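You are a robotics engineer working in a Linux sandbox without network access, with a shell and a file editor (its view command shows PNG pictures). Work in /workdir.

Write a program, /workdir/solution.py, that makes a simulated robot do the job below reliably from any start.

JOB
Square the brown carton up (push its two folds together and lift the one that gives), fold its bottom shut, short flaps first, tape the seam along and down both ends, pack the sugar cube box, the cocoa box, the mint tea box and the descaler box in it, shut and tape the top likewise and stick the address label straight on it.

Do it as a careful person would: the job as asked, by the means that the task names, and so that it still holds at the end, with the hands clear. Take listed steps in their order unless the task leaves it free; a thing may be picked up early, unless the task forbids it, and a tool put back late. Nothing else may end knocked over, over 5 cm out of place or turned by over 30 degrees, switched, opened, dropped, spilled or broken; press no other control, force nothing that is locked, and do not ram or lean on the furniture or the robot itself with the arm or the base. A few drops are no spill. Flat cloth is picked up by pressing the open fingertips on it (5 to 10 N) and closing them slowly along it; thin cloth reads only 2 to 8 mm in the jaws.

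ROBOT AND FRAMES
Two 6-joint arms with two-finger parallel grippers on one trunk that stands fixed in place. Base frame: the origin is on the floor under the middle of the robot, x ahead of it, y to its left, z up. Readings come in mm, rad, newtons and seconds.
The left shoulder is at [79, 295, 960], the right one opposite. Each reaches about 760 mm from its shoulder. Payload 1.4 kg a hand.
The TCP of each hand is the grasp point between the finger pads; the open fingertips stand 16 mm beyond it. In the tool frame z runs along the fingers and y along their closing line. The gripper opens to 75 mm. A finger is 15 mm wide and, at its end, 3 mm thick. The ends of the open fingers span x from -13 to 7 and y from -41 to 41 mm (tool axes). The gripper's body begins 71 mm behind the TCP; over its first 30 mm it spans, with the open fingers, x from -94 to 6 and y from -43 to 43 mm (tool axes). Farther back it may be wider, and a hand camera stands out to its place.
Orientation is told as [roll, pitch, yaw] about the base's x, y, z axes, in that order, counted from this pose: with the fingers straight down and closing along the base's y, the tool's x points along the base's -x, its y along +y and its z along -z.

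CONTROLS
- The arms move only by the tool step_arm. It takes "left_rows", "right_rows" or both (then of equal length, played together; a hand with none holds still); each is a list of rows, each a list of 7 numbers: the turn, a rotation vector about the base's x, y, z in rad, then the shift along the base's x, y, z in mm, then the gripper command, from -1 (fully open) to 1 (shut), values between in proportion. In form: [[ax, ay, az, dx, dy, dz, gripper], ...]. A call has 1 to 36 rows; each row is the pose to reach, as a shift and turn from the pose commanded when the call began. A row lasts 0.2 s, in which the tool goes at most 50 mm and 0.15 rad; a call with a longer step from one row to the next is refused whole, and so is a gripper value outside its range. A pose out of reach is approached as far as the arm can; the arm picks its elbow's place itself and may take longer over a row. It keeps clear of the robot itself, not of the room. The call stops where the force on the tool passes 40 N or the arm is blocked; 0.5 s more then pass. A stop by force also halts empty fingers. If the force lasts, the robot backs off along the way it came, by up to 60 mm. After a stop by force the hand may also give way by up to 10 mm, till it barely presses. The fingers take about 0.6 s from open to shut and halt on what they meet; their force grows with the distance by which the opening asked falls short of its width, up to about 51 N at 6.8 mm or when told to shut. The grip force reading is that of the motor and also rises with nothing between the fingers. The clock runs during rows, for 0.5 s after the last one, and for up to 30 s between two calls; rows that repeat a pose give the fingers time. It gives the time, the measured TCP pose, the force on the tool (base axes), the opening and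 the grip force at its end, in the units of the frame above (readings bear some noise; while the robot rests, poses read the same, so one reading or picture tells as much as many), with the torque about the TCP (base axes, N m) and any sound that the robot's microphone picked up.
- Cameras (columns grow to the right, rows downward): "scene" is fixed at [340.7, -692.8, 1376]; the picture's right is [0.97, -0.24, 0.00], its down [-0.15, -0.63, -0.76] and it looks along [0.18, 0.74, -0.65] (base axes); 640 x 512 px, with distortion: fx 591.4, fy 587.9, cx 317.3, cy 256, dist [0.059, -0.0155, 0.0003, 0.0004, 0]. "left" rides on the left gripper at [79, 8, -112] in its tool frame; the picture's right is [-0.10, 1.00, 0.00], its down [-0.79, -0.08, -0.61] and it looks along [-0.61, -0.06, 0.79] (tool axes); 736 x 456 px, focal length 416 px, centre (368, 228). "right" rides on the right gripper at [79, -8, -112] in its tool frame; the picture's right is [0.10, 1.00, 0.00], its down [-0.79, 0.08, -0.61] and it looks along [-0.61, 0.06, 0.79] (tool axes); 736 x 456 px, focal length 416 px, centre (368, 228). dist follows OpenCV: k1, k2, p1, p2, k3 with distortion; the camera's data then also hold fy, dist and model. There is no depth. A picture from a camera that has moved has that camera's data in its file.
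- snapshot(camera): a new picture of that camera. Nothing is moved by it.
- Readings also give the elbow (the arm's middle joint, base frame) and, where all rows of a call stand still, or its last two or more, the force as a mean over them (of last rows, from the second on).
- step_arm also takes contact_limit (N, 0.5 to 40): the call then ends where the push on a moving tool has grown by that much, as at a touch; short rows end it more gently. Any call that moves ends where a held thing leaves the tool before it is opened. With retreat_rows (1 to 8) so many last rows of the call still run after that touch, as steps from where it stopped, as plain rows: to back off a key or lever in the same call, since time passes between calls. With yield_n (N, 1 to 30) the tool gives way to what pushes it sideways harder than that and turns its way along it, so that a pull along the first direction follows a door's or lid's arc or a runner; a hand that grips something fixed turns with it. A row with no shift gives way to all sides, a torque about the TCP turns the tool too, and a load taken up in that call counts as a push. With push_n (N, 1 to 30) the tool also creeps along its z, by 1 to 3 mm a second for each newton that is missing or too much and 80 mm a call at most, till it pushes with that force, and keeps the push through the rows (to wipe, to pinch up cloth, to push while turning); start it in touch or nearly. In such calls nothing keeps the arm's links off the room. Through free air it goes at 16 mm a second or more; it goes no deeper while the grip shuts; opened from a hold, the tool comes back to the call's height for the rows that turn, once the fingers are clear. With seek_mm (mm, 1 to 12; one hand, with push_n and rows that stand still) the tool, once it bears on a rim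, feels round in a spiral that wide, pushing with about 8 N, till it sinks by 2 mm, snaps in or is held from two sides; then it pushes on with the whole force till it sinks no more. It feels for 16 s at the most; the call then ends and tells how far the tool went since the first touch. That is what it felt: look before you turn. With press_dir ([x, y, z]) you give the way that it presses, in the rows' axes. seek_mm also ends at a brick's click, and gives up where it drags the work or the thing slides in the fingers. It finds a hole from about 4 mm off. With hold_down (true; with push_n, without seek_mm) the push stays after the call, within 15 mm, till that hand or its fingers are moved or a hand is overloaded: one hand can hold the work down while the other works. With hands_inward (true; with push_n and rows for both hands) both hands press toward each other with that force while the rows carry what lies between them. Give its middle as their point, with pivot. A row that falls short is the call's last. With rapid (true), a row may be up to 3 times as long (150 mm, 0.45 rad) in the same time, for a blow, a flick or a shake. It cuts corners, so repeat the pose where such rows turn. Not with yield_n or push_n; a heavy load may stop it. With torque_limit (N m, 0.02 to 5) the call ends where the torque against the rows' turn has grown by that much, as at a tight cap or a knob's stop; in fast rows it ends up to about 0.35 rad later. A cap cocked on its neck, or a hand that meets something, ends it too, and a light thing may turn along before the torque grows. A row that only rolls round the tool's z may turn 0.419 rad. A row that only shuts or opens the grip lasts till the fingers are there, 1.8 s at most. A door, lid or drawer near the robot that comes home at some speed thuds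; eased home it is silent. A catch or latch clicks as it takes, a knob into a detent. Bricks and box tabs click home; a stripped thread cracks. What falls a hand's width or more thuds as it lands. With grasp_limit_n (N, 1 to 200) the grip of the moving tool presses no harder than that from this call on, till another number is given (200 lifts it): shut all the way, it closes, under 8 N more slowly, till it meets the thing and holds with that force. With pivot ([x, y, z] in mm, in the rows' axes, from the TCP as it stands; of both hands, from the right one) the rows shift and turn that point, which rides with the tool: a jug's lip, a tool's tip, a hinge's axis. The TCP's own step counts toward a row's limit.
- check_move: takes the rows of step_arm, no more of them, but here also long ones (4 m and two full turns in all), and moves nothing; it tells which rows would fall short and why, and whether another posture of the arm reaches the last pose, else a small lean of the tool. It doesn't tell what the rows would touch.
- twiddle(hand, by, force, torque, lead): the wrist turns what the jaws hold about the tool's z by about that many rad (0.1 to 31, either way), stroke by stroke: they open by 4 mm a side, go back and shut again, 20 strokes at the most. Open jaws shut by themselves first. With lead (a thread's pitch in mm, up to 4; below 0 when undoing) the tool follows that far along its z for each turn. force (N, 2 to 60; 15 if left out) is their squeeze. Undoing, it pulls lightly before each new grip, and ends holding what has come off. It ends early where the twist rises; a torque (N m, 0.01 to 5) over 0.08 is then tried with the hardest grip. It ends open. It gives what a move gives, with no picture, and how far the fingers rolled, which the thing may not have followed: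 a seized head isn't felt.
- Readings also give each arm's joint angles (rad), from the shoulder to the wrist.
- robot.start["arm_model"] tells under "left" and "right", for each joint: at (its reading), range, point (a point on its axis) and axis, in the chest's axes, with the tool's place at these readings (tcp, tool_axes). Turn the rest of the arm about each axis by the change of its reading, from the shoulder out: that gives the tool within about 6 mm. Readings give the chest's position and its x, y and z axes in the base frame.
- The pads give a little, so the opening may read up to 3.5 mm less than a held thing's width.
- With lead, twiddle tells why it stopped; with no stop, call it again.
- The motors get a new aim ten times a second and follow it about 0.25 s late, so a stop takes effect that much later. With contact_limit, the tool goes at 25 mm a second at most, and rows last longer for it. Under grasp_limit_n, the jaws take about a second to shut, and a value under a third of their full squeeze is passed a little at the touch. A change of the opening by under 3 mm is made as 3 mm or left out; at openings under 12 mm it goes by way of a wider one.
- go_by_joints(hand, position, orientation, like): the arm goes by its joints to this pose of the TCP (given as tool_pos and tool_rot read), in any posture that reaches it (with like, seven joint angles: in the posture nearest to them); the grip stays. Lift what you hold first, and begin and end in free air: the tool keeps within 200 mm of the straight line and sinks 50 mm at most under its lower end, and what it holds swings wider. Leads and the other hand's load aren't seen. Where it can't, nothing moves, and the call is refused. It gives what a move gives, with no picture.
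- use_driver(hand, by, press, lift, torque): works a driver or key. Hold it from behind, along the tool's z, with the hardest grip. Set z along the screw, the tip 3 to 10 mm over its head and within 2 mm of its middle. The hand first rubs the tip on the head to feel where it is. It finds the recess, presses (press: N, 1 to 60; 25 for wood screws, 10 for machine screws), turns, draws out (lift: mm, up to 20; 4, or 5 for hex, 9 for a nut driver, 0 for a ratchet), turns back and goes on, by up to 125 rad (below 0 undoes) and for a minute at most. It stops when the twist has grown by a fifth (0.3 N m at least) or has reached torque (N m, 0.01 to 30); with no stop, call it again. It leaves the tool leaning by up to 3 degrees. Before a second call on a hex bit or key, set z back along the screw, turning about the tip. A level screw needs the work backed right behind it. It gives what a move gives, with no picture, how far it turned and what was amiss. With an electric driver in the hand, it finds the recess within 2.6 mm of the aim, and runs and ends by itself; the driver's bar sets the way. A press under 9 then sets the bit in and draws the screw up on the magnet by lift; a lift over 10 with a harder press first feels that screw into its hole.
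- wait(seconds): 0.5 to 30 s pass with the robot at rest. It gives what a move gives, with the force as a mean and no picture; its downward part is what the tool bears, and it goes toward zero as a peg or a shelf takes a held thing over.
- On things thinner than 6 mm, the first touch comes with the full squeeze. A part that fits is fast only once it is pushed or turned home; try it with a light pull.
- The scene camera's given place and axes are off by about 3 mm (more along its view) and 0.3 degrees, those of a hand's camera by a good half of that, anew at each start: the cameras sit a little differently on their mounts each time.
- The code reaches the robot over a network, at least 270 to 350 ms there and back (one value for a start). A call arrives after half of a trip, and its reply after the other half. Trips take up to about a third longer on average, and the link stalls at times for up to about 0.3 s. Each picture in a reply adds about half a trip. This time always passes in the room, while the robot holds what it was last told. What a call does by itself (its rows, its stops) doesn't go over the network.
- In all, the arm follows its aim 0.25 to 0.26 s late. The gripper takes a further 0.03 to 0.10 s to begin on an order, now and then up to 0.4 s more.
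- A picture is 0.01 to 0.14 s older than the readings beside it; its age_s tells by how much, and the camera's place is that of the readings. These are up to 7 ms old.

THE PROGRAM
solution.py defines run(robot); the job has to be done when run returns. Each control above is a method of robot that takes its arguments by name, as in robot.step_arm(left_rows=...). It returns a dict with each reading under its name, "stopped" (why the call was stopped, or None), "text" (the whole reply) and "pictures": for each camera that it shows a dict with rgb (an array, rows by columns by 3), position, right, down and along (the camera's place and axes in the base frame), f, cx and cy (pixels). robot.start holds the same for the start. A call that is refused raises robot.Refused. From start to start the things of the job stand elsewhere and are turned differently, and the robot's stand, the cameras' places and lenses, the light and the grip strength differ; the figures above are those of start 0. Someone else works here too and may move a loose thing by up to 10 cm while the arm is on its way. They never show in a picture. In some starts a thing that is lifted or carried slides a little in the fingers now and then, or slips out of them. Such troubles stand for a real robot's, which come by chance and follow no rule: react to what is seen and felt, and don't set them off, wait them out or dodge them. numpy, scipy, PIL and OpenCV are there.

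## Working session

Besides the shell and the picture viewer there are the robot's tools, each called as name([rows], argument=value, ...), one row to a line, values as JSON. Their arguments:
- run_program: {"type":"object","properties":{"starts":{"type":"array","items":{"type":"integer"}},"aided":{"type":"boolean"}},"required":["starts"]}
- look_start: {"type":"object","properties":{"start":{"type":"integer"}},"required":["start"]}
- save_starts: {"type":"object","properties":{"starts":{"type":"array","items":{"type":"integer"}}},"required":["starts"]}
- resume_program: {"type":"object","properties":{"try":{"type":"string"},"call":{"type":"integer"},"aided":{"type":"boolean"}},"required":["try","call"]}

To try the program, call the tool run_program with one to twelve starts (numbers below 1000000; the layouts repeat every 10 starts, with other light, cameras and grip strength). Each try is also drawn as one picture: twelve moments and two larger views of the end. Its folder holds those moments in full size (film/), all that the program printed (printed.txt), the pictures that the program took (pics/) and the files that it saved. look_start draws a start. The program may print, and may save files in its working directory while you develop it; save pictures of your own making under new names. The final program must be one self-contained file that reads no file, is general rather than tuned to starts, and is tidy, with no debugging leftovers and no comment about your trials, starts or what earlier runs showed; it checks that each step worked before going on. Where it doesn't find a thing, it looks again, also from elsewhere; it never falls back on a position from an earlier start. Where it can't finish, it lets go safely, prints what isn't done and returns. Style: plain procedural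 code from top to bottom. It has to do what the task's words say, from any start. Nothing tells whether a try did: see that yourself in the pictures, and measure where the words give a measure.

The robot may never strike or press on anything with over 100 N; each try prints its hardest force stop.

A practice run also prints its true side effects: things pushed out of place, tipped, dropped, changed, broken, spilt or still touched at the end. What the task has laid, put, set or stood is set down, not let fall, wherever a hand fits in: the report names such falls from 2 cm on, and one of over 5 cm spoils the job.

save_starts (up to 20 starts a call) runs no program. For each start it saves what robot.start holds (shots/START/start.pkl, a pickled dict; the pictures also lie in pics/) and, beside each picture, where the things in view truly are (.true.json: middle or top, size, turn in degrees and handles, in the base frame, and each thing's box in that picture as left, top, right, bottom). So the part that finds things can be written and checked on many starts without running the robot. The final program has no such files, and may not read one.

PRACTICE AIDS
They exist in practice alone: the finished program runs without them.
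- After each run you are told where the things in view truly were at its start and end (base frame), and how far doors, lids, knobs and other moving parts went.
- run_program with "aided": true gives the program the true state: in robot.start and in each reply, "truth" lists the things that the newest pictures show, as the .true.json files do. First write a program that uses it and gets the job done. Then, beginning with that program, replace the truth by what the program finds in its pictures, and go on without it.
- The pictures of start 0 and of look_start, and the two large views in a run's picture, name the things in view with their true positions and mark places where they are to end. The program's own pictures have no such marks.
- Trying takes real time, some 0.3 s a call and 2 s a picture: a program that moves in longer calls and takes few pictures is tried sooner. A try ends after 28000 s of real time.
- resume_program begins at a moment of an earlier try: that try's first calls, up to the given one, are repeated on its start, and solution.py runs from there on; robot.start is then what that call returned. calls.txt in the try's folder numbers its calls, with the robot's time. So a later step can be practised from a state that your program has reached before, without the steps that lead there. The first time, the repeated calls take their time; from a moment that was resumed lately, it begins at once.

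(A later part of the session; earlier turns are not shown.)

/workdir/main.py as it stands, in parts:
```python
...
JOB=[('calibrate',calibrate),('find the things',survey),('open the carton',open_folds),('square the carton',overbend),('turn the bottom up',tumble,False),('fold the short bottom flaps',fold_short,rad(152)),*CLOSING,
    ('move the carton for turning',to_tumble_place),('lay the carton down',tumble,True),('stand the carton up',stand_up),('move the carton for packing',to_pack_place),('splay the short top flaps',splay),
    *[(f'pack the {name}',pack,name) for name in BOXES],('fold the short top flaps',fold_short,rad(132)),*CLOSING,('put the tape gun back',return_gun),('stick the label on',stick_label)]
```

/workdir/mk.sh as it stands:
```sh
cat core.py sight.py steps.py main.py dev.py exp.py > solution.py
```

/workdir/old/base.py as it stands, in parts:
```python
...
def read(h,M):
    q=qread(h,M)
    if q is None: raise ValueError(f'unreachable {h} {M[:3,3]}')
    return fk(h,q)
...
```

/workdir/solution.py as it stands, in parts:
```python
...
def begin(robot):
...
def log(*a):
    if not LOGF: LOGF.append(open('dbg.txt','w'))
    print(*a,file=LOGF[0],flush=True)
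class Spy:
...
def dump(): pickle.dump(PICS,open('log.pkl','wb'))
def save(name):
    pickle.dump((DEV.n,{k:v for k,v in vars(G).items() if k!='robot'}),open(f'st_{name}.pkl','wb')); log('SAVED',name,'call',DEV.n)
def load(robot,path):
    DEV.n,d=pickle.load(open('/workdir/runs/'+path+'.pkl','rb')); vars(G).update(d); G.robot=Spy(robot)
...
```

```bash
cd /workdir; head -c 29000 steps.py
```

```text
#### Choosing places and postures
def best(options,ratings):
    """The first of the options whose ratings all reach 1, or else the one whose worst rating is highest."""
    top,choice=-np.inf,None
    for option in options:
        worst=1.; DEV.k=0
        for rating in ratings(option):
            DEV.k+=1
            if rating<worst: DEV.w=DEV.k
            worst=min(worst,rating)
            if worst<top+0.04: break
        else: top,choice=worst,option; DEV.at=vars(DEV).get('w')
        if top>0.95: break
    log('  best of rated %.2f'%top,'@%s'%DEV.at,ratings.__qualname__)
    return choice
def surroundings(*spared):
    """Points of all the things but the carton."""
    return cloud([part for name in G.things if name not in spared for part in solids(name)],15)
def reachable(h,*poses):
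    margin=room(h,*poses); return margin/0.12 if margin>0.02 else margin-9
def fitness(h,w,poses,points):
    """Ratings of how far a hand in these poses is within reach, and how far from the points and the table."""
    for M in poses:
        yield reachable(h,M); yield min(hand_gaps(M,w,points).min(),hand_height(M,w)+4)/12
def spaced(slabs,points,gap=15): return(slab_gap(points,[s])/gap for s in slabs)
def places(x,y,z,headings):
    """Frames for the carton's middle round a place, the nearest first; the headings of its length are in degrees."""
    grid=product(range(-75,76,15),range(-90,91,15),range(len(headings)))
    for dx,dy,k in sorted(grid,key=lambda at: np.hypot(at[0],at[1])+12*at[2]):
        if x+dx>G.table_front+60: yield pose([x+dx,y+dy,z],Rz(rad(headings[k]-90)))
def expect(*states):
    """Note what may become of the carton in this step."""
    G.outcomes=list(states)
def review(*states):
    """Get the hands out of the way and see what has become of the carton."""
    park(); see_carton(*states)

#### Squaring the carton up
def pin_pose(C,y,z): return tip(ap(C,[30,y,z]),facing(azimuth(C[:3,1])-0.3,0.85,-PI/2))
def bend_pose(C,skew,lean,force=0.):
    """The right hand on the raised fold or, once that is upright, on the wall under it."""
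    low=np.clip((PI/2-skew)/0.3,0,1); along=np.array([np.cos(skew),0,np.sin(skew)]); normal=np.cross(EY,along)
    place=[105,-15,CARD]+(along*150+[6,0,-20])*low+(along*128+normal*6)*(1-low)
    return press('right',tip(ap(C,place),Rz(azimuth(C[:3,1]))@Rx(0.1)@Ry(-lean)@DOWN),C[:3,:3]@normal*-force)
def square_place():
    """Where the carton can be opened, bent over and picked up, as a frame of its front wall."""
    points=surroundings()
    def ratings(M):
        C=M@pose([0,0,0],Rz(-PI/2))
        yield from fitness('left',0,[pin_pose(C,*at) for at in((-165,55),(-112,3))],points)
        yield from fitness('right',0,[shift(bend_pose(C,rad(31),0.4),C[:3,0]*20)],points)
        for skew in(31,90,138): yield from spaced(panels(carton(C,rad(skew),np.zeros(8))),points)
        for h in SIDE: yield from fitness(h,36,[clamp_pose(h,shift(M,EZ*78),0,GRAB[False],20)],points)
    return best(places(495,-35,TABLE,[90]),ratings)@pose([0,0,0],Rz(-PI/2))
def open_folds():
    """Push the two folds together, lift the one that gives, and take the opening carton to its place."""
    if G.carton.skew>rad(15): return
    goal=square_place(); points=surroundings(); edge={h:np.array([-3,-3.3*SIDE[h],16]) for h in SIDE}
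    expect(*[carton(frame,rad(31),np.zeros(8)) for frame in(goal,G.carton.frame)])
    def finger(h,frame,u,z,tilt,lean,inward=0.,down=0.):
        M=tip(ap(frame,[u,0,z]),frame[:3,:3]@Rz(PI/2)@Rx(-SIDE[h]*tilt)@Ry(-lean)@DOWN,edge[h])
        return press(h,M,frame[:3,0]*inward*SIDE[h]-EZ*down,edge[h])
    def found(h): return ap(inv(C)@here(h),edge[h])
    def leans(C,goal):
        """The fingers' leans, and how well each will do: the left hand's, and the right hand's at first and at last."""
        needs=[('left',(C,-118,90,.3,0),(C,-105,2,.3,20),(goal,-107,2,.35,12),(goal,-135,60,.4,0)),('right',(C,268,90,.25,0),(C,255,9,.25,20)),('right',(goal,115,145,0,5),(goal,200,150,0,0))]
        for h,*ats in needs:
            def ratings(lean):
                for *at,force in ats: yield reachable(h,finger(h,*at,lean,force))/1.2; yield hand_gaps(finger(h,*at,lean),0,points).min()/6
            lean=best(np.arange(0,0.8,0.05),ratings); yield lean,min(ratings(lean))
    C=G.carton.frame; offset=best([pose(EY*y) for y in(0,-12,12,-24,24,-34,34)],lambda offset: (rating for _,rating in leans(C@offset,goal@offset)))
    C,goal=C@offset,goal@offset; left,early,late=(lean for lean,_ in leans(C,goal))
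    travel({'left':0,'right':0},left=finger('left',C,-115,90,.3,left),right=finger('right',C,265,90,.25,early)); confirm_carton()
    move(15,left=finger('left',C,-115,14,.3,left),right=finger('right',C,265,14,.25,early)); settle('left','right')
    # Both hands feel for the table; the right one then stays a little above it.
    low=2+10*left; move(4,left=finger('left',C,-112,low,.3,left,0,3),right=finger('right',C,262,2+10*early,.25,early,0,3))
    high=found('right')[2]+6; move(4,right=finger('right',C,262,high,.25,early)); settle('right',within=0.7)
    for stride,force,lift in((6,5,0),(12,20,0),(5,20,20),(5,20,42)):
        move(stride,hold=1,left=finger('left',C,-105,low,.3,left,force,3),right=finger('right',C,255-lift**2/500,high+lift,.25,early,force,force*lift/360))
        log('  folds',found('left'),found('right'),norm(found('left')-found('right')))
        require(norm(found('left')-found('right'))>345,'the fingers missed the folds')
    def opened(skew,force,gone,tilt,under):
        frame=blend(C,goal,gone); at=np.array([107+150*np.cos(rad(skew)),1+150*np.sin(rad(skew))-under]); push=force*unit(at+[105,0])
        return finger('left',frame,-105,low,.3+.1*gone,left,push[0]+2*(gone>0)),finger('right',frame,*at,tilt,early+(late-early)*gone,*push)
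    for stage in((25,10,0,.2,0),(35,7,0,.1,0),(45,6,.3,0,2),(55,6,1,0,5),(70,5,1,0,10),(84,5,1,0,14)): move(10,**dict(zip(SIDE,opened(*stage))))
    way=[opened(skew,force,1,0,under) for skew,force,under in((65,2,10),(50,1,8),(38,0,6),(32,0,3))]
    move(12,**dict(zip(SIDE,map(list,zip(*way))))); out=goal[:3,0]*15
    move(15,left=[shift(G.aim['left'],d) for d in(EZ*3-out,EZ*150-out*1.6)],right=[shift(G.aim['right'],out+EZ*z) for z in(5,90)])
    review(*G.outcomes,G.carton); require(G.carton.skew>rad(15),'the carton stayed flat')
def overbend():
    """Pin the carton by a flap and hold it bent well past square, so that it springs back to square."""
    C,skew=G.carton.frame,G.carton.skew
    if skew>rad(83): return
    expect(carton(C,PI/2,np.zeros(8))); skews=np.linspace(skew,rad(142 if skew<rad(60) else 148),10)
    lean=best(np.arange(0.1,0.9,0.05),lambda lean: (reachable('right',bend_pose(C,a,lean)) for a in skews))
    first=shift(bend_pose(C,skew,lean),C[:3,0]*20); pins=[pin_pose(C,*at) for at in((-165,55),(-135,14),(-112,8),(-112,3))]
    travel({'left':0,'right':0},left=pins[0],right=shift(first,EZ*60)); confirm_carton()
    move(12,left=pins[1],right=first); settle('left'); move(6,left=pins[2:]); move(12,hold=2,left=press('left',pins[3],-EZ*9))
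    way=[bend_pose(C,a,lean,min(4,(a-skew)*5)) for a in skews]
    move(10,hold=1,right=way[:5]); move(10,hold=2,right=way[5:]); wait(20)
    back=[bend_pose(C,a,lean) for a in np.linspace(skews[-1],rad(70),7)]
    move(12,right=back+[shift(back[-1],C[:3,0]*20+EZ*60)]); move(12,left=pins[2::-1])
    review(*G.outcomes,G.carton); require(abs(G.carton.skew-PI/2)<rad(8) or G.carton.skew>PI/2,'the carton is not square')

#### Moving the carton
def shove_pose(h,M,posture,force=0.,off=0.):
    normal=M[:3,1]*SIDE[h]; R=facing(azimuth(-normal)+posture[0],posture[1])
    return press(h,touch(ap(M,[0,SIDE[h]*(108+off),12]),normal,R),-normal*force)
def shove_postures(h,M,N):
    """Heading and tilt with which a hand presses on an end wall of the carton, at M and at N."""
    points=surroundings(); walls=ap(inv(middle()),cloud(panels(G.carton),10)); walls=walls[norm(walls-[0,108*SIDE[h],12],axis=1)>30]
    def ratings(A,posture):
        yield from fitness(h,0,[shove_pose(h,A,posture,off=off) for off in(25,0)],points); yield reachable(h,shove_pose(h,A,posture,7))
        yield hand_gaps(inv(A)@shove_pose(h,A,posture),0,walls).min()/6
    options=[np.array(posture) for posture in product(np.arange(-1.2,1.21,0.15),np.arange(0.45,1.1,0.15))]
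    def liking(posture): return abs(posture[0])/2-posture[1]
    last=best(sorted(options,key=liking),lambda posture: ratings(N,posture))
    def on_the_way(first): return(rating for t in(0,0.25,0.5,0.75) for rating in ratings(blend(M,N,t),first*(1-t)+last*t))
    return best(sorted(options,key=liking),on_the_way),last
def shove(N):
    """Slide the carton to a place between the two hands."""
    for within in(1,1.3,1.6):
        M=middle(); N=shift(N,EZ*(M[2,3]-N[2,3]))
        if alike(M,N,12*within,0.09*within): return
        expect(placed(blend(M,N,0.5)),placed(N)); ends={h:shove_postures(h,M,N) for h in SIDE}
        def both(*stages): return {h:[shove_pose(h,blend(M,N,t),ends[h][0]*(1-t)+ends[h][1]*t,*how) for t,*how in stages] for h in SIDE}
        travel({'left':0,'right':0},**{h:way[0] for h,way in both((0,0,25)).items()}); confirm_carton()
        move(12,**both((0,0,8))); settle('left','right'); move(5,hold=1,**both((0,),(0,7)))
        move(8,hold=1,**both(*[(t,7) for t in np.linspace(0.1,1,10)])); move(8,**both((1,),(1,0,25))); review(placed(N))
    require(alike(middle(),N,25,0.17),'the carton does not slide to its place')
# Where the hands clamp the end walls: to turn the carton on to its flaps, and to lay it down again.
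GRAB={False:(-22,46),True:(-62,15)}
def clamp_pose(h,M,turned,grab,out=0.,force=0.):
    """An open hand flat on an end wall of the carton, which has been turned over by so much."""
    s=SIDE[h]; angle=rad(100); lean=np.arcsin(min(np.sin(rad(24)),0.215/-np.cos(angle+turned)))
    R=M[:3,:3]@Ry(angle-PI)@Rx(-s*(PI/2-lean))@Rz(s*PI/2)@DOWN
    return press(h,tip(ap(M,[grab[0],s*(108+out),grab[1]]),R,NAIL),-M[:3,1]*s*force)
def tumble_way(M,N):
    """The carton's frames and turns as it is lifted at M, turned a quarter away from the robot, and set down at N."""
    way=[]
    for t in np.linspace(0,1,21):
        A=blend(M,N@pose([0,0,0],Ry(PI/2)),t); A[2,3]=TABLE+24+(M[2,3]-TABLE)*np.cos(t*PI/2)+(N[2,3]-TABLE)*np.sin(t*PI/2); way.append((A,t*PI/2))
    return way+[(shift(way[-1][0],-EZ*26),PI/2)]
def tumble(to_lie):
    """Turn the carton over by a quarter between the hands: from lying on to its top flaps, or from there to lying."""
    if lying(G.carton)==to_lie: return
    M=middle(); grab=GRAB[to_lie]; points=surroundings()
    def ratings(N):
        end=N@pose([0,0,0],Ry(PI/2)); yield from spaced(panels(placed(end)),points)
        for h in SIDE: yield from fitness(h,36,[clamp_pose(h,end,PI/2,grab,14)],points)
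        for h in SIDE: yield from fitness(h,36,(clamp_pose(h,*at,grab,0,9) for at in tumble_way(M,N)[:2:-3]),points)
    way=tumble_way(M,best(places(*((480,-20,828) if to_lie else(435,-20,877)),[90]),ratings)); expect(placed(shift(way[-1][0],EZ*2)))
    def both(way,*how): return {h:[clamp_pose(h,*at,grab,*how) for at in way] for h in SIDE}
    travel({'left':36,'right':36},**{h:clamp_pose(h,M,0,grab,20) for h in SIDE}); confirm_carton()
    move(15,**both([(M,0)],8)); settle('left','right'); move(4,**both([(M,0)])); move(8,hold=2,**both([(M,0)],0,9))
    span=norm(ap(here('left'),NAIL)-ap(here('right'),NAIL)); log('  clamp',span); require(abs(span-216)<22,'the hands do not hold the carton')
    move(10,**both(way[:-1],0,9)); move(4,hold=2,**both(way[-1:],0,9)); move(8,**both(way[-1:])); move(8,**both([way[-1],way[-2]],14))
    review(*G.outcomes,G.carton); require(lying(G.carton)==to_lie,'the carton has not turned over')
def stand_pose(M,N,t,back=0.):
    """The left hand on the upper long flap of the carton, on its way from lying at M to standing at N."""
    A=blend(M,N@pose([0,0,0],Ry(PI/2)),t); A[2,3]=TABLE+53.7*np.sin(t*PI/2)+78.2*np.cos(t*PI/2)
    return A@pose([-114,-20,76.6],facing(-0.58,PI/2,-PI/2))@pose([0,0,-back])
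def stand_fitness(M,N,points):
    yield from fitness('left',36,(stand_pose(M,N,*at) for at in((0,60),(0,),(1,55),(1,),(.25,),(.5,),(.75,))),points)
    yield from spaced([*panels(placed(M)),*panels(placed(N@pose([0,0,0],Ry(PI/2))))],points)
def stand_up():
    """Pull the lying carton up by a flap on to its taped bottom."""
    if not lying(G.carton): return
    points=surroundings(); goal=pack_place(placed(shift(middle(),-EZ*24.5)@pose([0,0,0],Ry(PI/2))))
    shove(best(places(500,-50,828,[118,124,112]),lambda M: stand_fitness(M,pose([*goal[:2,3],803.7],M[:3,:3]),points))); M=middle()
    halfway=[pose([*place[:2,3],803.7],blend(goal,M,t)[:3,:3]) for place in(goal,*places(440,-50,0,[90])) for t in(0,0.5,1)]
    N=best(halfway[:120],lambda N: stand_fitness(M,N,points)); expect(placed(N@pose([0,0,0],Ry(PI/2))))
    travel({'left':36},left=stand_pose(M,N,0,60)); confirm_carton()
    move(12,left=stand_pose(M,N,0,45)); settle('left'); move(10,left=stand_pose(M,N,0)); settle('left'); pinch_card('left')
    move(10,0.06,1,left=[press('left',stand_pose(M,N,t),EZ*0.6*(1-t)) for t in np.linspace(0,1,13)])
    move(5,hold=1,left=press('left',G.aim['left'],-EZ*0.5)); grip('left',24); move(12,left=stand_pose(M,N,1,55))
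    review(*G.outcomes,G.carton); require(not lying(G.carton),'the carton has not stood up')
def pinch_card(h):
    grip(h,0); require(1<width(h)<6,'the fingers did not get the flap')

#### Folding the flaps
def short_flap_pose(h,M,R,angle,force=0.,off=0.,radius=60,face=1):
    """A shut hand on the outer (face 1) or inner (-1) face of an upper short flap that stands at this angle."""
    s=SIDE[h]; along=np.array([0,-s*np.sin(angle),np.cos(angle)]); normal=M[:3,:3]@[0,s*np.cos(angle),np.sin(angle)]*face
    return press(h,touch(ap(M,[0,s*106.6,47]+along*radius)+normal*(1.6+off),normal,M[:3,:3]@R),-normal*force)
def splay_pose(h,M,lean,out,force=0.,off=0.,radius=64):
    R=facing(-PI/2,lean) if h=='left' else Rx(np.interp(out,[0,1,2],[-0.12,0,0.3]))@facing(0,lean)
    return short_flap_pose(h,M,R,-out,force,off,radius,-1)
# How far each short flap is bent outward; it springs back to six tenths of that.
SPLAY={'left':rad(120),'right':rad(88)}
def splay_fitness(h,M,lean,points): return fitness(h,0,(splay_pose(h,M,lean,*at) for at in((0,0,16,100),(0.5,3),(1.2,4),(SPLAY[h],4.5))),points)
def splay():
    """Bend the short top flaps outward, out of the way of the hand that packs."""
    M=middle(); points=surroundings(); flaps=upper_flaps(G.carton)[2:]; rest=-0.6*np.array(list(SPLAY.values()))
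    if all(G.carton.flaps[flaps]<rest+0.3): return
    lean={h:best(np.arange(0.25,0.9,0.05),lambda lean: splay_fitness(h,M,lean,points)) for h in SIDE}
    start=dict(zip(SIDE,np.clip(-G.carton.flaps[flaps],0,1))); expect(folded(flaps,rest))
    def both(*stages): return {h:[splay_pose(h,M,lean[h],max(start[h],part*SPLAY[h]),*how) for part,*how in stages] for h in SIDE}
    travel({'left':0,'right':0},**{h:way[0] for h,way in both((0,0,16,100)).items()}); confirm_carton(); settle('left','right')
    move(10,**both((0,0,14),(0,0,4))); outs={h:np.clip(rad(range(0,121,10)),start[h],SPLAY[h]) for h in SIDE}
    move(10,hold=1,**{h:[splay_pose(h,M,lean[h],out,np.interp(out,[0,0.5,2.1],[0,3.2,4.8])) for out in outs[h]] for h in SIDE}); wait(5)
    move(10,**both((0.83,2.8),(0.71,1.2),(0.58,),(0.5,0,25)))
    review(*G.outcomes); require(all(G.carton.flaps[flaps]<rest+0.35),'a short flap still stands up')
def fold_postures(h,M,keys):
    """Heading and tilt of a hand at each of these angles of its short flap, clear of the long flaps."""
    points=surroundings(); long=cloud(panels(G.carton)[4+upper_flaps(G.carton)[:2]],8); chosen=[]
    options=[np.array(posture) for posture in product(np.arange(0,1.6,0.1),np.arange(0.15,1.1,0.1))]
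    for angle in keys[::-1]:
        usual=[1.3,np.interp(angle,[-1.5,0,1.2,2.3,2.65],[0.9,1.05,0.8,0.5,0.3])]; later=chosen[0] if chosen else(angle,np.array(usual))
        def ratings(posture):
            for t in(0,0.5):
                between=posture*(1-t)+later[1]*t if chosen else posture; a=angle*(1-t)+later[0]*t; R=facing(-SIDE[h]*between[0],between[1])
                P=short_flap_pose(h,M,R,a,0,0,102 if a==keys[0] else 60); yield from fitness(h,0,[P],points)
                yield reachable(h,short_flap_pose(h,M,R,a,5*(a>=0))); yield hand_gaps(P,0,long).min()/9
        chosen.insert(0,(angle,best(sorted(options,key=lambda posture: norm(posture-usual)+norm(posture-later[1])/2),ratings)))
    log('  postures',h,[p for _,p in chosen])
    return np.array([posture for _,posture in chosen]).T
def fold_short(farthest):
    """Press both short flaps in past level and hold them there, so that they stay down."""
    M=middle(); flaps=upper_flaps(G.carton)[2:]; splayed=dict(zip(SIDE,np.maximum(-G.carton.flaps[flaps],0))); rest=farthest*0.62
    keys={h:[-splayed[h]-0.33,0,0.7,1.4,farthest] for h in SIDE}; postures={h:fold_postures(h,M,keys[h]) for h in SIDE}; expect(folded(flaps,rest))
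    def at(h,angle,*how):
        heading,tilt=(np.interp(angle,keys[h],values) for values in postures[h])
        return short_flap_pose(h,M,facing(-SIDE[h]*heading,tilt),angle,*how)
    travel({'left':0,'right':0},**{h:at(h,keys[h][0],0,0,102) for h in SIDE}); confirm_carton(); settle('left','right')
    move(10,**{h:[at(h,keys[h][0]*(1-t),2*t*splayed[h],0,80-20*t) for t in np.linspace(0,1,7)] for h in SIDE})
    move(10,**{h:[at(h,rad(a),min(4,a/10+3*splayed[h])) for a in range(0,61,10)] for h in SIDE})
    move(10,hold=2,**{h:[at(h,a,0.5+a*1.9+splayed[h]) for a in np.linspace(rad(70),farthest,9)] for h in SIDE}); wait(30)
    log('  short',[ap(inv(M)@here(h),TIP) for h in SIDE])
    move(10,**{h:[at(h,*stage) for stage in((farthest-0.26,3.5),(farthest-0.52,2),(rest,),(rest,0,30),(rad(85),0,90))] for h in SIDE})
    review(*G.outcomes); require(G.carton.flaps[flaps].min()>rad(55),'a short flap has not stayed down')
def roll_pose(M,side,angle,back=0.,force=0.):
    """The left hand on the end of the far (side 1) or near (-1) long flap."""
    P=M@pose([side*(76.6-52*np.sin(angle)),94,50.5+52*np.cos(angle)],Ry(-side*angle)@facing(-PI/2,rad(72)))
    return press('left',P@pose([0,0,-back]),-EZ*force)
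def keep_pose(M,z,force=0.): return press('right',tip(ap(M,[-24,0,z]),M[:3,:3]@facing(0,0.4),NAIL),-EZ*force)
def fold_long(side):
    """Roll a long flap down over the short ones; it springs back to about halfway."""
    M=middle(); flaps=upper_flaps(G.carton); flap=flaps[(side+1)//2]; start=G.carton.flaps[flap]
    if start>rad(30): return
    expect(folded(flap,rad(43))); springy=side>0 and G.carton.flaps[flaps[2:]].min()<rad(88)
    travel({'left':40},left=roll_pose(M,side,start,50))
    if springy: travel({'right':75},right=keep_pose(M,90))
    confirm_carton()
    if springy: move(10,right=keep_pose(M,70)); settle('right'); move(6,hold=1,right=[keep_pose(M,48),keep_pose(M,36,2)])
    move(12,left=roll_pose(M,side,start,36)); settle('left'); move(10,left=roll_pose(M,side,start)); settle('left'); pinch_card('left')
    move(8,0.07,2,left=[roll_pose(M,side,a,0,3) for a in np.linspace(start+0.05,rad(78),9)]); wait(3)
    move(8,0.06,1,left=[roll_pose(M,side,rad(a),0,force) for a,force in((66,1.5),(56,0.7),(47,0))])
    grip('left',16); move(10,left=[roll_pose(M,side,rad(47),42),shift(roll_pose(M,side,rad(47),60),EZ*15)])
    if springy: move(12,right=[keep_pose(M,55),shift(keep_pose(M,140),-M[:3,0]*25)])
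    review(*G.outcomes); require(G.carton.flaps[flap]>rad(25),'a long flap has not stayed down')

#### Taping
# The hand's pose in the gun's frame: as the gun lies at first, and turned about for taping.
CARRY_GRASP=pose([-196.5,32.5,-7],Ry(-rad(35))@DOWN)
TAPE_GRASP=pose([-190,32.5,-7],DOWN@Rz(PI))
def take_gun(grasp):
    require(overlook('right',ap(G.things['tape gun'],[-165,45,0]),330) is not None,'the tape gun is out of reach'); spot('tape gun','right')
    P=G.things['tape gun']@grasp; travel({'right':50},right=shift(P,EZ*70))
    move(15,right=shift(P,EZ*12)); settle('right'); move(5,right=P); settle('right'); grip('right',0)
    require(17<width('right')<27,'the fingers did not get the handle')
    hold('right','tape gun',grasp,GUN_BALLS); G.weight['right']=(4.5,ap(inv(grasp),[-125,50,0])); move(8,right=shift(P,EZ*40))
def hold(h,name,grasp,balls):
    """Note that a hand has a thing, with this pose in the thing's frame."""
    G.held[h]=SimpleNamespace(name=name,grasp=grasp,source=G.things.pop(name)); G.load[h]=np.c_[ap(inv(grasp),balls[:,:3]),balls[:,3]]
def release(h):
    G.held[h]=None; G.load[h]=np.zeros((0,4)); G.weight[h]=(0,None)
def lay_gun(place):
    P=place@G.held['right'].grasp; travel(right=shift(P,EZ*45)); move(12,right=shift(P,EZ*20)); settle('right'); move(5,right=shift(P,EZ*3))
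    release('right'); G.things['tape gun']=place; move(4,hold=2,right=P); grip('right',50); move(15,right=shift(P,EZ*70))
def gun_fitness(place,grasps,points): return fitness('right',50,(shift(place@grasp,EZ*z) for grasp in grasps for z in(0,70)),points)
def turn_gun():
    """Lay the gun so that it can be taken for taping."""
    home=G.things['tape gun']; points=surroundings('tape gun'); others=np.r_[points,cloud(panels(G.carton))]
    if min(gun_fitness(home,[TAPE_GRASP],points))>0.5: return
    options=sorted(product(range(0,-101,-20),[-25],rad(range(20,81,6))),key=lambda x: 60*x[2]-x[0])
    def ratings(place):
        yield from gun_fitness(place,(TAPE_GRASP,CARRY_GRASP),points); yield from spaced(ap(place,GUN_SOLIDS),others,50)
    place=best((slid(home,*x,HUB) for x in options),ratings)
    take_gun(CARRY_GRASP); G.gun_home=G.held['right'].source if G.gun_home is None else G.gun_home; lay_gun(place)
def return_gun():
    if alike(G.things['tape gun'],G.gun_home,15,0.1): return
    take_gun(CARRY_GRASP); lay_gun(G.gun_home); park(); find('tape gun')
    require(alike(G.things['tape gun'],G.gun_home,25,0.17),'the tape gun is not back in its place')
def gun_pose(M,y,z,lean):
    """The gun with its roller at (y, z) over the carton's seam and its handle leaning toward the left end."""
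    x=-EZ*np.cos(lean)-EY*np.sin(lean); up=EZ*np.sin(lean)-EY*np.cos(lean)
    return M@pose([0,y,z],np.c_[x,up,np.cross(x,up)])
def roller_pose(M,grasp,y,z,lean,force=(0,0)): return press('right',gun_pose(M,y,z,lean)@grasp,M[:3,:3]@np.r_[0,force],inv(grasp)[:3,3])
def straddle_pose(M,y,z,force=0.): return press('left',tip(ap(M,[0,y,z]),M[:3,:3]@facing(-PI/2,0.55),NAIL),-EZ*force)
def steady_pose(M,x,y,z,force=0.): return press('left',tip(ap(M,[x,y,z]),facing(-PI/2,1.1)),-EZ*force)
GUN_LEAN=rad(57)
def tape_place():
    """Where the long flaps can be rolled down and the seam taped."""
    points=surroundings()
    def ratings(M):
        yield from spaced(panels(placed(M)),points)
        guns=[gun_pose(M,*at) for at in((-150,16,0),(-119,6,0),(-100,64,0),(92,64,GUN_LEAN),(121,1,GUN_LEAN),(139,1,rad(30)))]
        yield from fitness('right',22,[P@TAPE_GRASP for P in guns]+[keep_pose(M,90)],points)
        yield reachable('right',roller_pose(M,TAPE_GRASP,121,1,GUN_LEAN,(-4.3,0)))*3
        yield from fitness('left',40,(roll_pose(M,side,a,back) for side in(1,-1) for a,back in((0,50),(0,0),(rad(78),0),(rad(47),60))),points)
        yield from fitness('left',40,[straddle_pose(M,45,118),straddle_pose(M,45,52,13),steady_pose(M,140,30,100),steady_pose(M,0,-25,58,12)],points)
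        yield from spaced([part for P in guns for part in ap(P,GUN_SOLIDS)],points,12)
    return best(places(505,-100,middle()[2,3],[140,145,135,150,130]),ratings)
def tape():
    """Hold the long flaps down, run the gun up one end, along the seam and down the other end, and cut."""
    take_gun(TAPE_GRASP); M=middle(); grasp=G.held['right'].grasp; axle=ap(inv(grasp),[0,0,0]); push=4.3; tail=6
    shut=folded(upper_flaps(G.carton),PI/2); expect(shut)
    def roller(*at): return roller_pose(M,grasp,*at)
    def found(): return ap(inv(M)@here('right'),axle)[1:]
    def round_corner(start,lean):
        """Feel the roller round an edge; start is the angle from upright of the face that it leaves."""
        def normal(a): return np.array([np.sin(a),np.cos(a)])
        place=first=found(); lead=6
        for _ in range(18):
            sunk=(first-place)@normal(start); log('  corner',place,lead)
            if sunk>20: return
            a=start+np.arccos(np.clip(1-(sunk-1)/17,0,1)); onward=normal(a+PI/2)
            move(8,hold=1,right=roller(*(place+lead*onward),lean,0.5*onward-3.5*normal(min(a+0.3*(sunk>3),start+PI/2))))
            lead=lead+4 if(found()-place)@onward<2.5 else 6; place=found()
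        raise Trouble('the roller does not go round an edge')
    travel({'left':68},right=roller(-150,tail+10,0),left=straddle_pose(M,45,118)); confirm_carton()
    move(10,left=straddle_pose(M,45,100)); settle('left')
    for z,force,opening in((88,1,66),(78,4,60),(68,7,52),(60,9,44),(54,11,38),(52,13,34)): move(8,openings={'left':opening},left=straddle_pose(M,45,z,force))
    held=ap(inv(M)@here('left'),NAIL); log('  straddle',held); require(held[2]<60,'the long flaps do not go down')
    see_carton(shut,retreat=False); M=middle()
    move(10,right=roller(-128,tail,0)); settle('right',point=axle)
    move(4,hold=2,right=[roller(-119,tail,0),roller(-119,tail,0,(push,0))]); log('  touch',found())
    move(4,hold=1,right=roller(-119,42,0,(push,0))); round_corner(-PI/2,0); top=found()[1]
    move(5,hold=1,right=[roller(y,top,0,(0,-push)) for y in(-80,-10)])
    # The tape now holds the flaps. The left hand makes way, and steadies the carton from behind the gun.
    move(10,left=[straddle_pose(M,45,50,4),straddle_pose(M,45,52),straddle_pose(M,60,85)]); travel({'left':0},left=steady_pose(M,140,30,100))
    move(5,0.04,1,right=roller(92,top,GUN_LEAN,(0,-push)))
    move(12,left=[steady_pose(M,0,-25,z) for z in(90,64)]); settle('left'); move(8,hold=1,left=[steady_pose(M,0,-25,58,force) for force in(0,12)])
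    round_corner(0,GUN_LEAN); y,z=found()
    move(4,hold=1,right=[roller(min(y,121),z,GUN_LEAN,(-push,0)),roller(121,tail-5,GUN_LEAN,(-push,0))]); y,z=found(); log('  down',y,z)
    for lean in rad([50,43,36,29,22]):
        cut='snap' in move(4,0.04,1,right=roller(y+max(0,rad(42)-lean)*26,z,lean,(-3,0)))
        if cut: break
    move(6,right=roller(y+18,z,lean)); move(12,left=[steady_pose(M,0,-25,z) for z in(58,85)]); park('left')
    move(12,right=roller(y+25,z+90,rad(30))); lay_gun(G.held['right'].source); review(shut); require(cut,'the tape was not cut')

#### Packing
# For each box: its place in the carton, and the tilt of the hand that brings it.
SLOTS={'sugar cube box':(-31,48,0.06),'cocoa box':(31,48,0.06),'mint tea box':(31,-48,0.41),'descaler box':(-31,-48,0.41)}
def box_grasp(name):
    _,y,tilt=SLOTS[name]; return pose([6*np.sign(y),0,G.sizes[name][2]/2-3],facing(0,tilt))
def stow_pose(M,name,x,y,z,lean=0.):
    """The hand with a box whose lowest edge is at height z over (x, y) of the carton, leaning away from the long wall."""
    size=G.sizes[name]; pitch=max(0,np.interp(z,[-15,15,70],[0,0.2,0.4])-SLOTS[name][2])
    return M@pose([x,y,z+size[2]/2+size[1]/2*abs(np.sin(lean))],Rz(-PI/2)@Rx(lean)@Ry(-pitch))@box_grasp(name)
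def stow_way(name):
    x,y,_=SLOTS[name]; lean=0.24*np.sign(x)
    return [(0,110,108),(0,0.6*y,70),(0.9*x,y,15,lean),(x,y,-12,lean),(x,y,-48,lean)]
def pack_place(c):
    """Where the standing carton c, with its short flaps splayed, is within reach for all slots and leaves the boxes free."""
    points=surroundings(); c=carton(c.frame,c.skew,c.flaps); c.flaps[upper_flaps(c)[2:]]=[-0.6*SPLAY[h] for h in SIDE]
    picks=[shift(G.things[name]@box_grasp(name),EZ*z) for name in BOXES if name in G.things for z in(0,50)]
    def ratings(M):
        yield from fitness('left',60,(stow_pose(M,name,*at) for name in BOXES for at in stow_way(name)[::2]),points)
        walls=panels(placed(M,c)); yield from spaced(walls,points); walls=cloud(walls,20)
        for P in picks: yield hand_gaps(P,75,walls).min()/12
        for h in SIDE: yield max(min(splay_fitness(h,M,lean,points)) for lean in(0.3,0.55,0.8))
    return best(places(425,-40,803.7,[118,126,134,142,150,156]),ratings)
def pack(name):
    """Take a box by its long sides and set it down in its slot."""
    if name not in G.things: return
    size=G.sizes[name]; grasp=box_grasp(name); opening=min(75,size[1]+22); M=middle(); way=stow_way(name); x,y,_,lean=way[-1]
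    travel({'left':75},left=shift(G.things[name]@grasp,EZ*70)); spot(name,'left'); P=G.things[name]@grasp
    move(15,openings={'left':opening},left=shift(P,EZ*40)); settle('left'); move(8,left=P); settle('left'); grip('left',0,grasp_limit_n=25)
    require(abs(width('left')-size[1])<5,f'the fingers did not get the {name}')
    hold('left',name,grasp,np.array([(u*(size[0]/2-20),v*8,0,26) for u in(-1,0,1) for v in(-1,1)])); move(12,left=[shift(P,EZ*8),shift(P,EZ*55-P[:3,0]*[-12,-12,0])])
    travel(left=stow_pose(M,name,*way[0])); confirm_carton()
    move(12,le
```

```bash
cd /workdir; tail -c +29001 steps.py; echo ------; cat main.py; echo ------; cat dev.py; echo ------; cat dry.py; echo -----; cat exp.py; cat dryall.sh; cat last.sh; cat an.py
```

```text
ft=[stow_pose(M,name,*at) for at in way[1:3]]); settle('left'); move(6,left=[stow_pose(M,name,*at) for at in way[3:]])
    P=G.aim['left']; move(5,hold=1,left=press('left',P,-EZ*1.2)); high=here('left')[2,3]-P[2,3]; log('  stowed',high)
    require(high<12,f'the {name} does not go down into the carton')
    release('left'); grip('left',size[1]+9,grasp_limit_n=200)
    move(12,left=[stow_pose(M,name,*at) for at in((x,y,-15,lean),(0.8*x,y,10,lean),way[1],(0,90,85))])

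#### The label
LABEL_GRASP=tip([-43,0,0],facing(0,rad(70),-PI/2))
def label_pose(M,height,force=0.):
    """The left hand with the label's free end on the carton's top and its held end this high."""
    y=np.sqrt(100**2-min(height-3,52)**2)-57
    return press('left',M@tip([-37,y,52.1+height],facing(-PI/2,rad(70),-PI/2)),-EZ*force)
def dab_pose(M,x,y,height,force=0.): return press('right',tip(ap(M,[x,y,52.1+height]),M[:3,:3]@facing(0.4,0.6),NAIL),-EZ*force)
def stick_label():
    """Peel the label off its feeder by the end that stands out, lay it along the carton's top and press it on."""
    require(overlook('left',G.things['label'][:3,3],240) is not None,'the label is out of reach'); spot('label','left')
    B=G.things['label']; P=B@LABEL_GRASP; M=middle()
    travel({'left':26},left=shift(P,-B[:3,0]*45)); settle('left'); move(8,left=P); settle('left'); grip('left',0)
    move(5,hold=1,left=[shift(P,EZ*up-B[:3,0]*back) for back,up in((15,0),(40,3),(70,8),(100,20),(110,60))])
    G.load['left']=np.array([[0,-10,60,45.],[0,-20,100,45]]); travel(left=label_pose(M,100)); release('left'); confirm_carton()
    move(8,left=label_pose(M,68)); settle('left'); move(4,hold=1,left=[label_pose(M,height) for height in(52,40,25,12,5)])
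    settle('left'); move(4,hold=1,left=label_pose(M,4,1))
    travel({'right':30},right=dab_pose(M,-37,-20,35)); move(8,right=dab_pose(M,-37,-20,10)); settle('right')
    move(6,hold=1,right=[dab_pose(M,-37,-20,0,force) for force in(0,6)])
    grip('left',8); move(4,hold=1,left=shift(label_pose(M,4),M[:3,1]*45+EZ*4)); move(12,left=shift(label_pose(M,4),M[:3,1]*70+EZ*50)); park('left')
    for y in(-45,0,20,45):
        move(10,right=[G.aim['right']]+[dab_pose(M,-37,y,10)]); move(6,hold=1,right=[dab_pose(M,-37,y,0,force) for force in(0,6)])
    move(10,right=[dab_pose(M,-37,45,height) for height in(0,40)]); review(G.carton)
------

#### The job
def begin(robot):
    G.robot=robot; G.last=robot.start; G.errors={'left':np.zeros(18),'right':np.zeros(18),'scene':np.zeros(6)}
    G.sent,G.q,G.aim,G.lag,G.trim,G.park,G.things,G.held,G.load,G.weight=({} for _ in range(10))
    G.opening={h:75. for h in SIDE}; G.adrift=set()
    G.gains={name:np.full(3,1/80) for name in('scene',*SIDE)}; G.carton=G.gun_home=None; G.outcomes=[]
    G.sizes={name:np.array(size,float) for name,(_,size) in BOXES.items()}
    for h in SIDE: forget_aim(h); release(h)
    p=snap('scene'); G.drawings=np.zeros_like(p['open']); choose_parking(p)
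def to_tape_place(): shove(tape_place())
def to_tumble_place():
    points=surroundings()
    def ratings(M):
        yield from spaced(panels(placed(M)),points)
        for h in SIDE: yield from fitness(h,36,[clamp_pose(h,M,0,GRAB[True],20),clamp_pose(h,M,0,GRAB[True],0,9)],points)
    shove(best(places(500,-30,877,[90]),ratings))
def to_pack_place(): shove(pack_place(G.carton))
CLOSING=[('move the carton for taping',to_tape_place),('fold the far long flap',fold_long,1),('fold the near long flap',fold_long,-1),('turn the tape gun',turn_gun),('tape the seam',tape)]
JOB=[('calibrate',calibrate),('find the things',survey),('open the carton',open_folds),('square the carton',overbend),('turn the bottom up',tumble,False),('fold the short bottom flaps',fold_short,rad(152)),*CLOSING,
    ('move the carton for turning',to_tumble_place),('lay the carton down',tumble,True),('stand the carton up',stand_up),('move the carton for packing',to_pack_place),('splay the short top flaps',splay),
    *[(f'pack the {name}',pack,name) for name in BOXES],('fold the short top flaps',fold_short,rad(132)),*CLOSING,('put the tape gun back',return_gun),('stick the label on',stick_label)]
------

import pickle,os,time,traceback
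np.set_printoptions(precision=1,suppress=True,linewidth=220)
LOGF=[]; PICS=[]; DEV=SimpleNamespace(n=0,truth={},stage='')
def log(*a):
    if not LOGF: LOGF.append(open('dbg.txt','w'))
    print(*a,file=LOGF[0],flush=True)
class Spy:
    def __init__(s,r): s.r=r; s.start=r.start; s.Refused=getattr(r,'Refused',KeyError)
    def __getattr__(s,name):
        def call(**k):
            DEV.n+=1; r=getattr(s.r,name)(**k)
            if name=='snapshot': DEV.truth={t['name']:t for t in r.get('truth',[])}; return r
            extra=[l for l in r['text'].split('\n') if not l.startswith(('left_','right_','chest','clock','left joints','right joints'))]
            hs=[h for h in SIDE if h+'_rows' in k or k.get('hand')==h]; old=G.last; G.last=r
            log(f'#{DEV.n} t={r["clock"]:.0f}',*[f'{h[0].upper()} {here(h)[:3,3]} e={miss(h)} F={np.array(r.get(h+"_mean force",r[h+"_wrist_force"]))} w={width(h)};' for h in hs],extra or '')
            G.last=old; return r
        return call
def keep_picture(p):
    if 'keep' in vars(DEV): PICS.append(dict(n=DEV.n,stage=DEV.stage,p={k:v for k,v in p.items() if k!='open'},open=np.packbits(p['open']),truth=DEV.truth,G=pickle.dumps({k:v for k,v in vars(G).items() if k not in('robot','drawings')})))
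def dump(): pickle.dump(PICS,open('log.pkl','wb'))
def save(name):
    pickle.dump((DEV.n,{k:v for k,v in vars(G).items() if k!='robot'}),open(f'st_{name}.pkl','wb')); log('SAVED',name,'call',DEV.n)
def load(robot,path):
    DEV.n,d=pickle.load(open('/workdir/runs/'+path+'.pkl','rb')); vars(G).update(d); G.robot=Spy(robot)
def true_carton(truth,c):
    t={k.replace('brown carton','').strip():v for k,v in truth.items() if k.startswith('brown carton')}; skew=c.skew; fl=c.flaps.copy()
    for n in ('left wall','right wall'):
        if n in t: skew=rad(t[n]['now'])
    if 'back wall' in t: skew=PI-rad(t['back wall']['now'])
    keys=['','right wall','back wall','left wall']+[f'{n} {e} flap' for e in('bottom','top') for n in('front','right','back','left')]
    for i,k in enumerate(keys[4:]):
        if k in t: fl[i]=rad(t[k]['now'])
    P=panels(carton(np.eye(4),skew,fl)).mean(1); idx=[i for i,k in enumerate(keys) if k in t]
    if len(idx)<3: return None
    A=P[idx]; B=np.array([t[keys[i]]['centre'] for i in idx]); R,_=Rotation.align_vectors(B-B.mean(0),A-A.mean(0))
    return carton(pose(B.mean(0)-R.apply(A.mean(0)),R.as_matrix()),skew,fl)
def true_thing(truth,name):
    t=truth.get({'tape gun':'red tape gun','label':'address label'}.get(name,name))
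    if t is None: return None
    M=pose(t['centre'],Rz(rad(t['yaw'])))
    return M@pose([141.5,-51,0]) if name=='tape gun' else M@pose([0,0,0],Rz(PI/2)) if name=='label' else M
def compare(name,c=None):
    d=np.degrees
    if name=='carton':
        c=c or G.carton; t=true_carton(DEV.truth,c); M=middle(c); out=['  SEE carton',M[:3,3].round(),round(d(azimuth(M[:3,1]))),'sk',round(d(c.skew)),d(c.flaps).round().astype(int)]
        if t: N=middle(t); out+=['err',M[:3,3]-N[:3,3],round(d(azimuth(M[:3,1])-azimuth(N[:3,1])),1),'true sk',round(d(t.skew)),d(t.flaps).round().astype(int),'tilt',round(d(apart(pose([0,0,0],inv(N)[:3,:3]@t.frame[:3,:3]),pose([0,0,0],inv(M)[:3,:3]@c.frame[:3,:3]))[1]))]
        return log(*out)
    M=G.things[name]; N=true_thing(DEV.truth,name)
    log('  SEE',name,M[:3,3].round(),round(d(azimuth(M[:3,0]))),*([] if N is None else ['err',(inv(N)@M)[:3,3],round((d(azimuth((inv(N)@M)[:3,0]))+90)%180-90,1)]))
------
import os,sys,json,glob
os.makedirs('/workdir/tmp/dry',exist_ok=True)
for f in ('core','sight','steps','main','dev'): exec(compile(open(f'/workdir/{f}.py').read(),f'/workdir/{f}.py','exec'))
os.chdir('/workdir/tmp/dry')
V='-v' in sys.argv; NOTES=[]
def log(*a):
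    s=' '.join(map(str,a))
    if V: print(s)
    if 'best of' in s and float(s.split()[3])<0.6 and 'leans' not in s or 'lack' in s and float(s.split()[-1])>5: NOTES.append(s.strip().replace('best of rated ','').split('.<')[0])
def layout(k):
    T={}
    for s in range(k,50,10):
        for f in glob.glob(f'/workdir/shots/{s}/pics/*.true.json'):
            d=json.load(open(f)); d=d if isinstance(d,list) else d.get('things',d)
            for t in d: T[t['name']]=t
    return T
def leaflet(k,name='leaflet'):
    path=f'/workdir/tmp/dry/{name}{k}.npy'
    for j in range(k,50,10):
        if os.path.exists(path): break
        s=pickle.load(open(f'/workdir/shots/{j}/start.pkl','rb')); G.last=s; G.robot=SimpleNamespace(snapshot=lambda camera: s); p=real_snap('scene')
        balance(p,G.carton); M=locate(name,[p],pose([*USUAL[name][0],TABLE]),*USUAL[name][1:])
        if M is not None: np.save(path,M)
    if not os.path.exists(path): print('MISSING',k,name); return {2:pose([614,269,825],Rz(0))}[k]
    return np.load(path)
real_snap,real_play,real_require=snap,play,require
real_press=press; PLAIN={}
def press(h,M,force,point=TIP):
    P=real_press(h,M,force,point); PLAIN[P.tobytes()]=M; return P
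real_move=move
def move(stride,turn=None,hold=0,openings={},**goals):
    goals={h:way if isinstance(way,list) else [way] for h,way in goals.items()}
    for h,way in goals.items(): worst('room',room(h,*way),h+' pressed')
    return real_move(stride,turn,hold,openings,**{h:[P if G.held[h] and h=='right' else PLAIN.get(P.tobytes(),P) for P in way] for h,way in goals.items()})
class Mock:
    Refused=KeyError
    def step_arm(s,**k): return dict(G.last,text='snap',stopped=None)
    def wait(s,seconds): return G.last
def here(h): return G.aim[h]
def joints(h): return G.q[h]
def width(h): return G.opening[h]
def snap(name): return dict(open=np.zeros((2,2),bool))
def settle(*a,**k): pass
def spot(*a): pass
def find(*a): pass
def confirm_carton(): pass
def see_carton(*states,**k): G.carton=states[0]
def compare(*a): pass
def require(c,m):
    if not c and 'reach' in m: raise Trouble(m)
W={}
def worst(key,value,tag):
    if value<W.get(key,(1e9,))[0]: W[key]=(value,tag)
def play(paths,openings={},**options):
    names=list(G.things); groups=[cloud(solids(n),12) for n in names]; points=np.concatenate(groups); first=np.cumsum([0]+[len(g) for g in groups[:-1]])
    for i in range(0,len(next(iter(paths.values()))),2):
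        q=dict(G.q)
        for h in paths:
            worst('room',room(h,paths[h][i]),h); q[h]=angles(h,paths[h][i])
            if q[h] is None: raise Trouble('out of reach '+h)
        for h in paths:
            M=paths[h][i]; w=G.opening[h]; balls=np.r_[links(h,q[h]),carried(h,M)]
            gaps=np.minimum.reduceat(np.minimum((cdist(points,balls[:,:3])-balls[:,3]).min(1),hand_gaps(M,w,points)),first)
            for n,g in zip(names,gaps):
                if n not in SPARE and g<W.get('thing',(1e9,))[0]:
                    P=groups[names.index(n)]; j=hand_gaps(M,w,P).argmin(); worst('thing',g,f'{h} {n} tcp{M[:3,3].round()} at{P[j].round()} tool{ap(inv(M),P[j]).round()}')
            worst('table',hand_height(M,w),h)
        ML=posed('left',q['left']); MR=posed('right',q['right']); V=np.concatenate(hand_parts(G.opening['right'])); V=ap(MR,np.r_[V,(V+np.roll(V,1,0))/2,(V+np.roll(V,2,0))/2,(V+np.roll(V,4,0))/2][:len(V)*4])
        o=np.r_[links('right',q['right']),carried('right',MR)]; a=links('left',q['left'])
        worst('arms',min((cdist(a[:,:3],o[:,:3])-a[:,3:]-o[:,3]).min(),hand_gaps(ML,G.opening['left'],V).min(),(hand_gaps(ML,G.opening['left'],o[:,:3])-o[:,3]).min(),(hand_gaps(MR,G.opening['right'],a[:,:3])-a[:,3]).min()),f'L{ap(inv(middle()),ML[:3,3]).round()} R{ap(inv(middle()),MR[:3,3]).round()}')
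    real_play(paths,openings,**options); return 'snap'
for k in [int(a) for a in sys.argv[1:] if a.isdigit()]:
    T=layout(k); s=pickle.load(open(f'/workdir/shots/{k}/start.pkl','rb')); G.last=s; G.errors={'left':np.zeros(18),'right':np.zeros(18),'scene':np.zeros(6)}
    G.sent,G.q,G.aim,G.lag,G.trim,G.park,G.things,G.held,G.load,G.weight=({} for _ in range(10)); G.opening={h:75. for h in SIDE}; G.adrift=set(); G.gun_home=None; G.outcomes=[]
    G.sizes={name:np.array(size,float) for name,(_,size) in BOXES.items()}; G.gains={}
    for h in SIDE: G.park[h]=np.array([-0.9,0,1.7,1.2,PI/2,0]); G.q[h]=np.delete(s[h+'_joint angles'],2); release(h)
    G.carton=flat(true_carton(T,flat(np.eye(4))).frame); F=G.carton.frame; G.carton=flat(pose([*F[:2,3],TABLE],Rz(azimuth(F[:3,0])))); G.things['leaflet']=leaflet(k); G.robot=Mock()
    for h in SIDE: G.q[h]=G.park[h]; G.aim[h]=posed(h,G.q[h]); G.sent[h]=G.aim[h]; G.lag[h]=np.zeros(6); G.trim[h]=np.zeros(6)
    for n in ('tape gun','label',*BOXES): G.things[n]=true_thing(T,n) if true_thing(T,n) is not None else leaflet(k,n); G.robot=Mock()
    G.things['beyond the boxes']=pose([0,max(G.things[name][1,3] for name in BOXES)+120,TABLE])
    G.table_front=np.concatenate([panels(G.carton),*map(solids,BOXES)])[...,0].min(); print('== layout',k,'front',G.table_front.round())
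    for name,step,*args in JOB[2:]:
        W.clear(); NOTES.clear(); t0=time.time(); SPARE=[a for a in args if isinstance(a,str)]+['tape gun']*('tape' in step.__name__[:4] or 'gun' in name)+['label']*('label' in name); err=''
        try: step(*args)
        except Trouble as e: err=str(e)
        bad=[f'{key} {v:.2f} {tag}' for key,(v,tag) in W.items() if v<{'room':0.04,'thing':4,'table':3,'arms':6}[key]]; M=middle()
        if bad or NOTES or err or '-a' in sys.argv or time.time()-t0>12: print(f'  {name}: ->',M[:2,3].round(),round(np.degrees(azimuth(M[:3,1]))),'%.0fs'%(time.time()-t0),bad or '',NOTES or '',err,flush=True)
        if err or name==os.environ.get('UPTO'): break
-----
def run(robot):
    DEV.keep=1
    try:
        begin(Spy(robot)); log(G.park); calibrate(); survey(); save('cal')
        for name in USUAL:
            h='right' if name in('tape gun','leaflet') else 'left'
            p=overlook(h,ap(G.things[name],np.concatenate(appearance(name)[1]).mean(0)),260 if h=='left' else 350)
            if p: spot(name,h)
    except Exception: log(traceback.format_exc())
    dump()
(python3 dry.py 0 1 2 3 4 $1 > tmp/d1.txt 2>&1 &  python3 dry.py 5 6 7 8 9 $1 > tmp/d2.txt 2>&1; wait); cat tmp/d1.txt tmp/d2.txt | tr -s ' ' | sed 's/\. /,/g' | cut -c1-210
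D=$(ls -dt runs/*/ | head -1); echo $D; cut -c1-${1:-260} $D/dbg.txt
for f in ('core','sight','dev'): exec(compile(open(f'/workdir/{f}.py').read(),f,'exec'))
import json
DEV.truth={}
from PIL import Image
def log(*a):
    if VERB: print(*a)
VERB=True
def fresh():
    G.__dict__.update(errors={'left':np.zeros(18),'right':np.zeros(18),'scene':np.zeros(6)},gains={},things={},carton=None,load={h:np.zeros((0,4)) for h in SIDE},sizes={n:np.array(b[1],float) for n,b in BOXES.items()})
def shot(k,cam='scene'):
    s=pickle.load(open(f'/workdir/shots/{k}/start.pkl','rb')); fresh(); G.last=s
    G.robot=SimpleNamespace(snapshot=lambda camera: s); p=snap(cam)
    d=json.load(open(f'/workdir/shots/{k}/pics/000_{cam}.true.json')); d=d if isinstance(d,list) else d.get('things',d)
    return p,{t['name']:t for t in d},s
def L(run): return pickle.load(open(f'/workdir/runs/{run}/log.pkl','rb'))
def grid(ims,cols,out='/workdir/tmp/m.png'):
    h=max(i.shape[0] for i in ims); w=max(i.shape[1] for i in ims); rows=(len(ims)+cols-1)//cols
    W=np.zeros((h*rows,w*cols,3),'u1')
    for j,i in enumerate(ims): W[j//cols*h:j//cols*h+i.shape[0],j%cols*w:j%cols*w+i.shape[1]]=i
    Image.fromarray(W).save(out)
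def gam(i,g=0.6): return (255*(i/255.)**g).astype('u1')
def draw(p,parts,img=None,col=(0,255,0)):
    if img is None: img=gam(p['rgb']); img[~p['open']]=img[~p['open']]//2+np.array([60,0,60],'u1')
    i,j,t,n=outline(p,parts,4)
    for u in project(p,between(parts,i,j,t)): cv2.circle(img,(u*4).astype(int).clip(-9999,9999).tolist(),3,col,-1,cv2.LINE_AA,2)
    return img
def small(i,f): return cv2.resize(i,None,fx=f,fy=f,interpolation=cv2.INTER_AREA)
def restore(e):
    vars(G).update(pickle.loads(e['G'])); p=dict(e['p']); n=p['rgb'].shape[:2]; p['open']=np.unpackbits(e['open'])[:n[0]*n[1]].reshape(n)>0; DEV.truth=e['truth']
    if not hasattr(G,'drawings'): G.drawings=np.zeros((512,640),bool)
    return p
```

```bash
cd /workdir; cat > exp.py <<'E'
RESUME=None; LAST=99; RETRY=0
def run(robot):
    DEV.keep=1; first=0
    try:
        if RESUME: load(robot,RESUME); first=int(RESUME.split('_')[-1])+1
        else: begin(Spy(robot))
        for i,(name,step,*args) in list(enumerate(JOB))[first:LAST+1]:
            DEV.stage=i; log('==',i,name,'%.0fs'%time.process_time(),time.strftime('%H:%M:%S'))
            attempt(name,step,args) if RETRY else step(*args)
            save(str(i))
        log('== END',time.strftime('%H:%M:%S'))
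    except Exception: log(traceback.format_exc(limit=-4))
    dump()
E
sh mk.sh; python3 -c "import ast;ast.parse(open('solution.py').read())"
```

```text
(no output)
```

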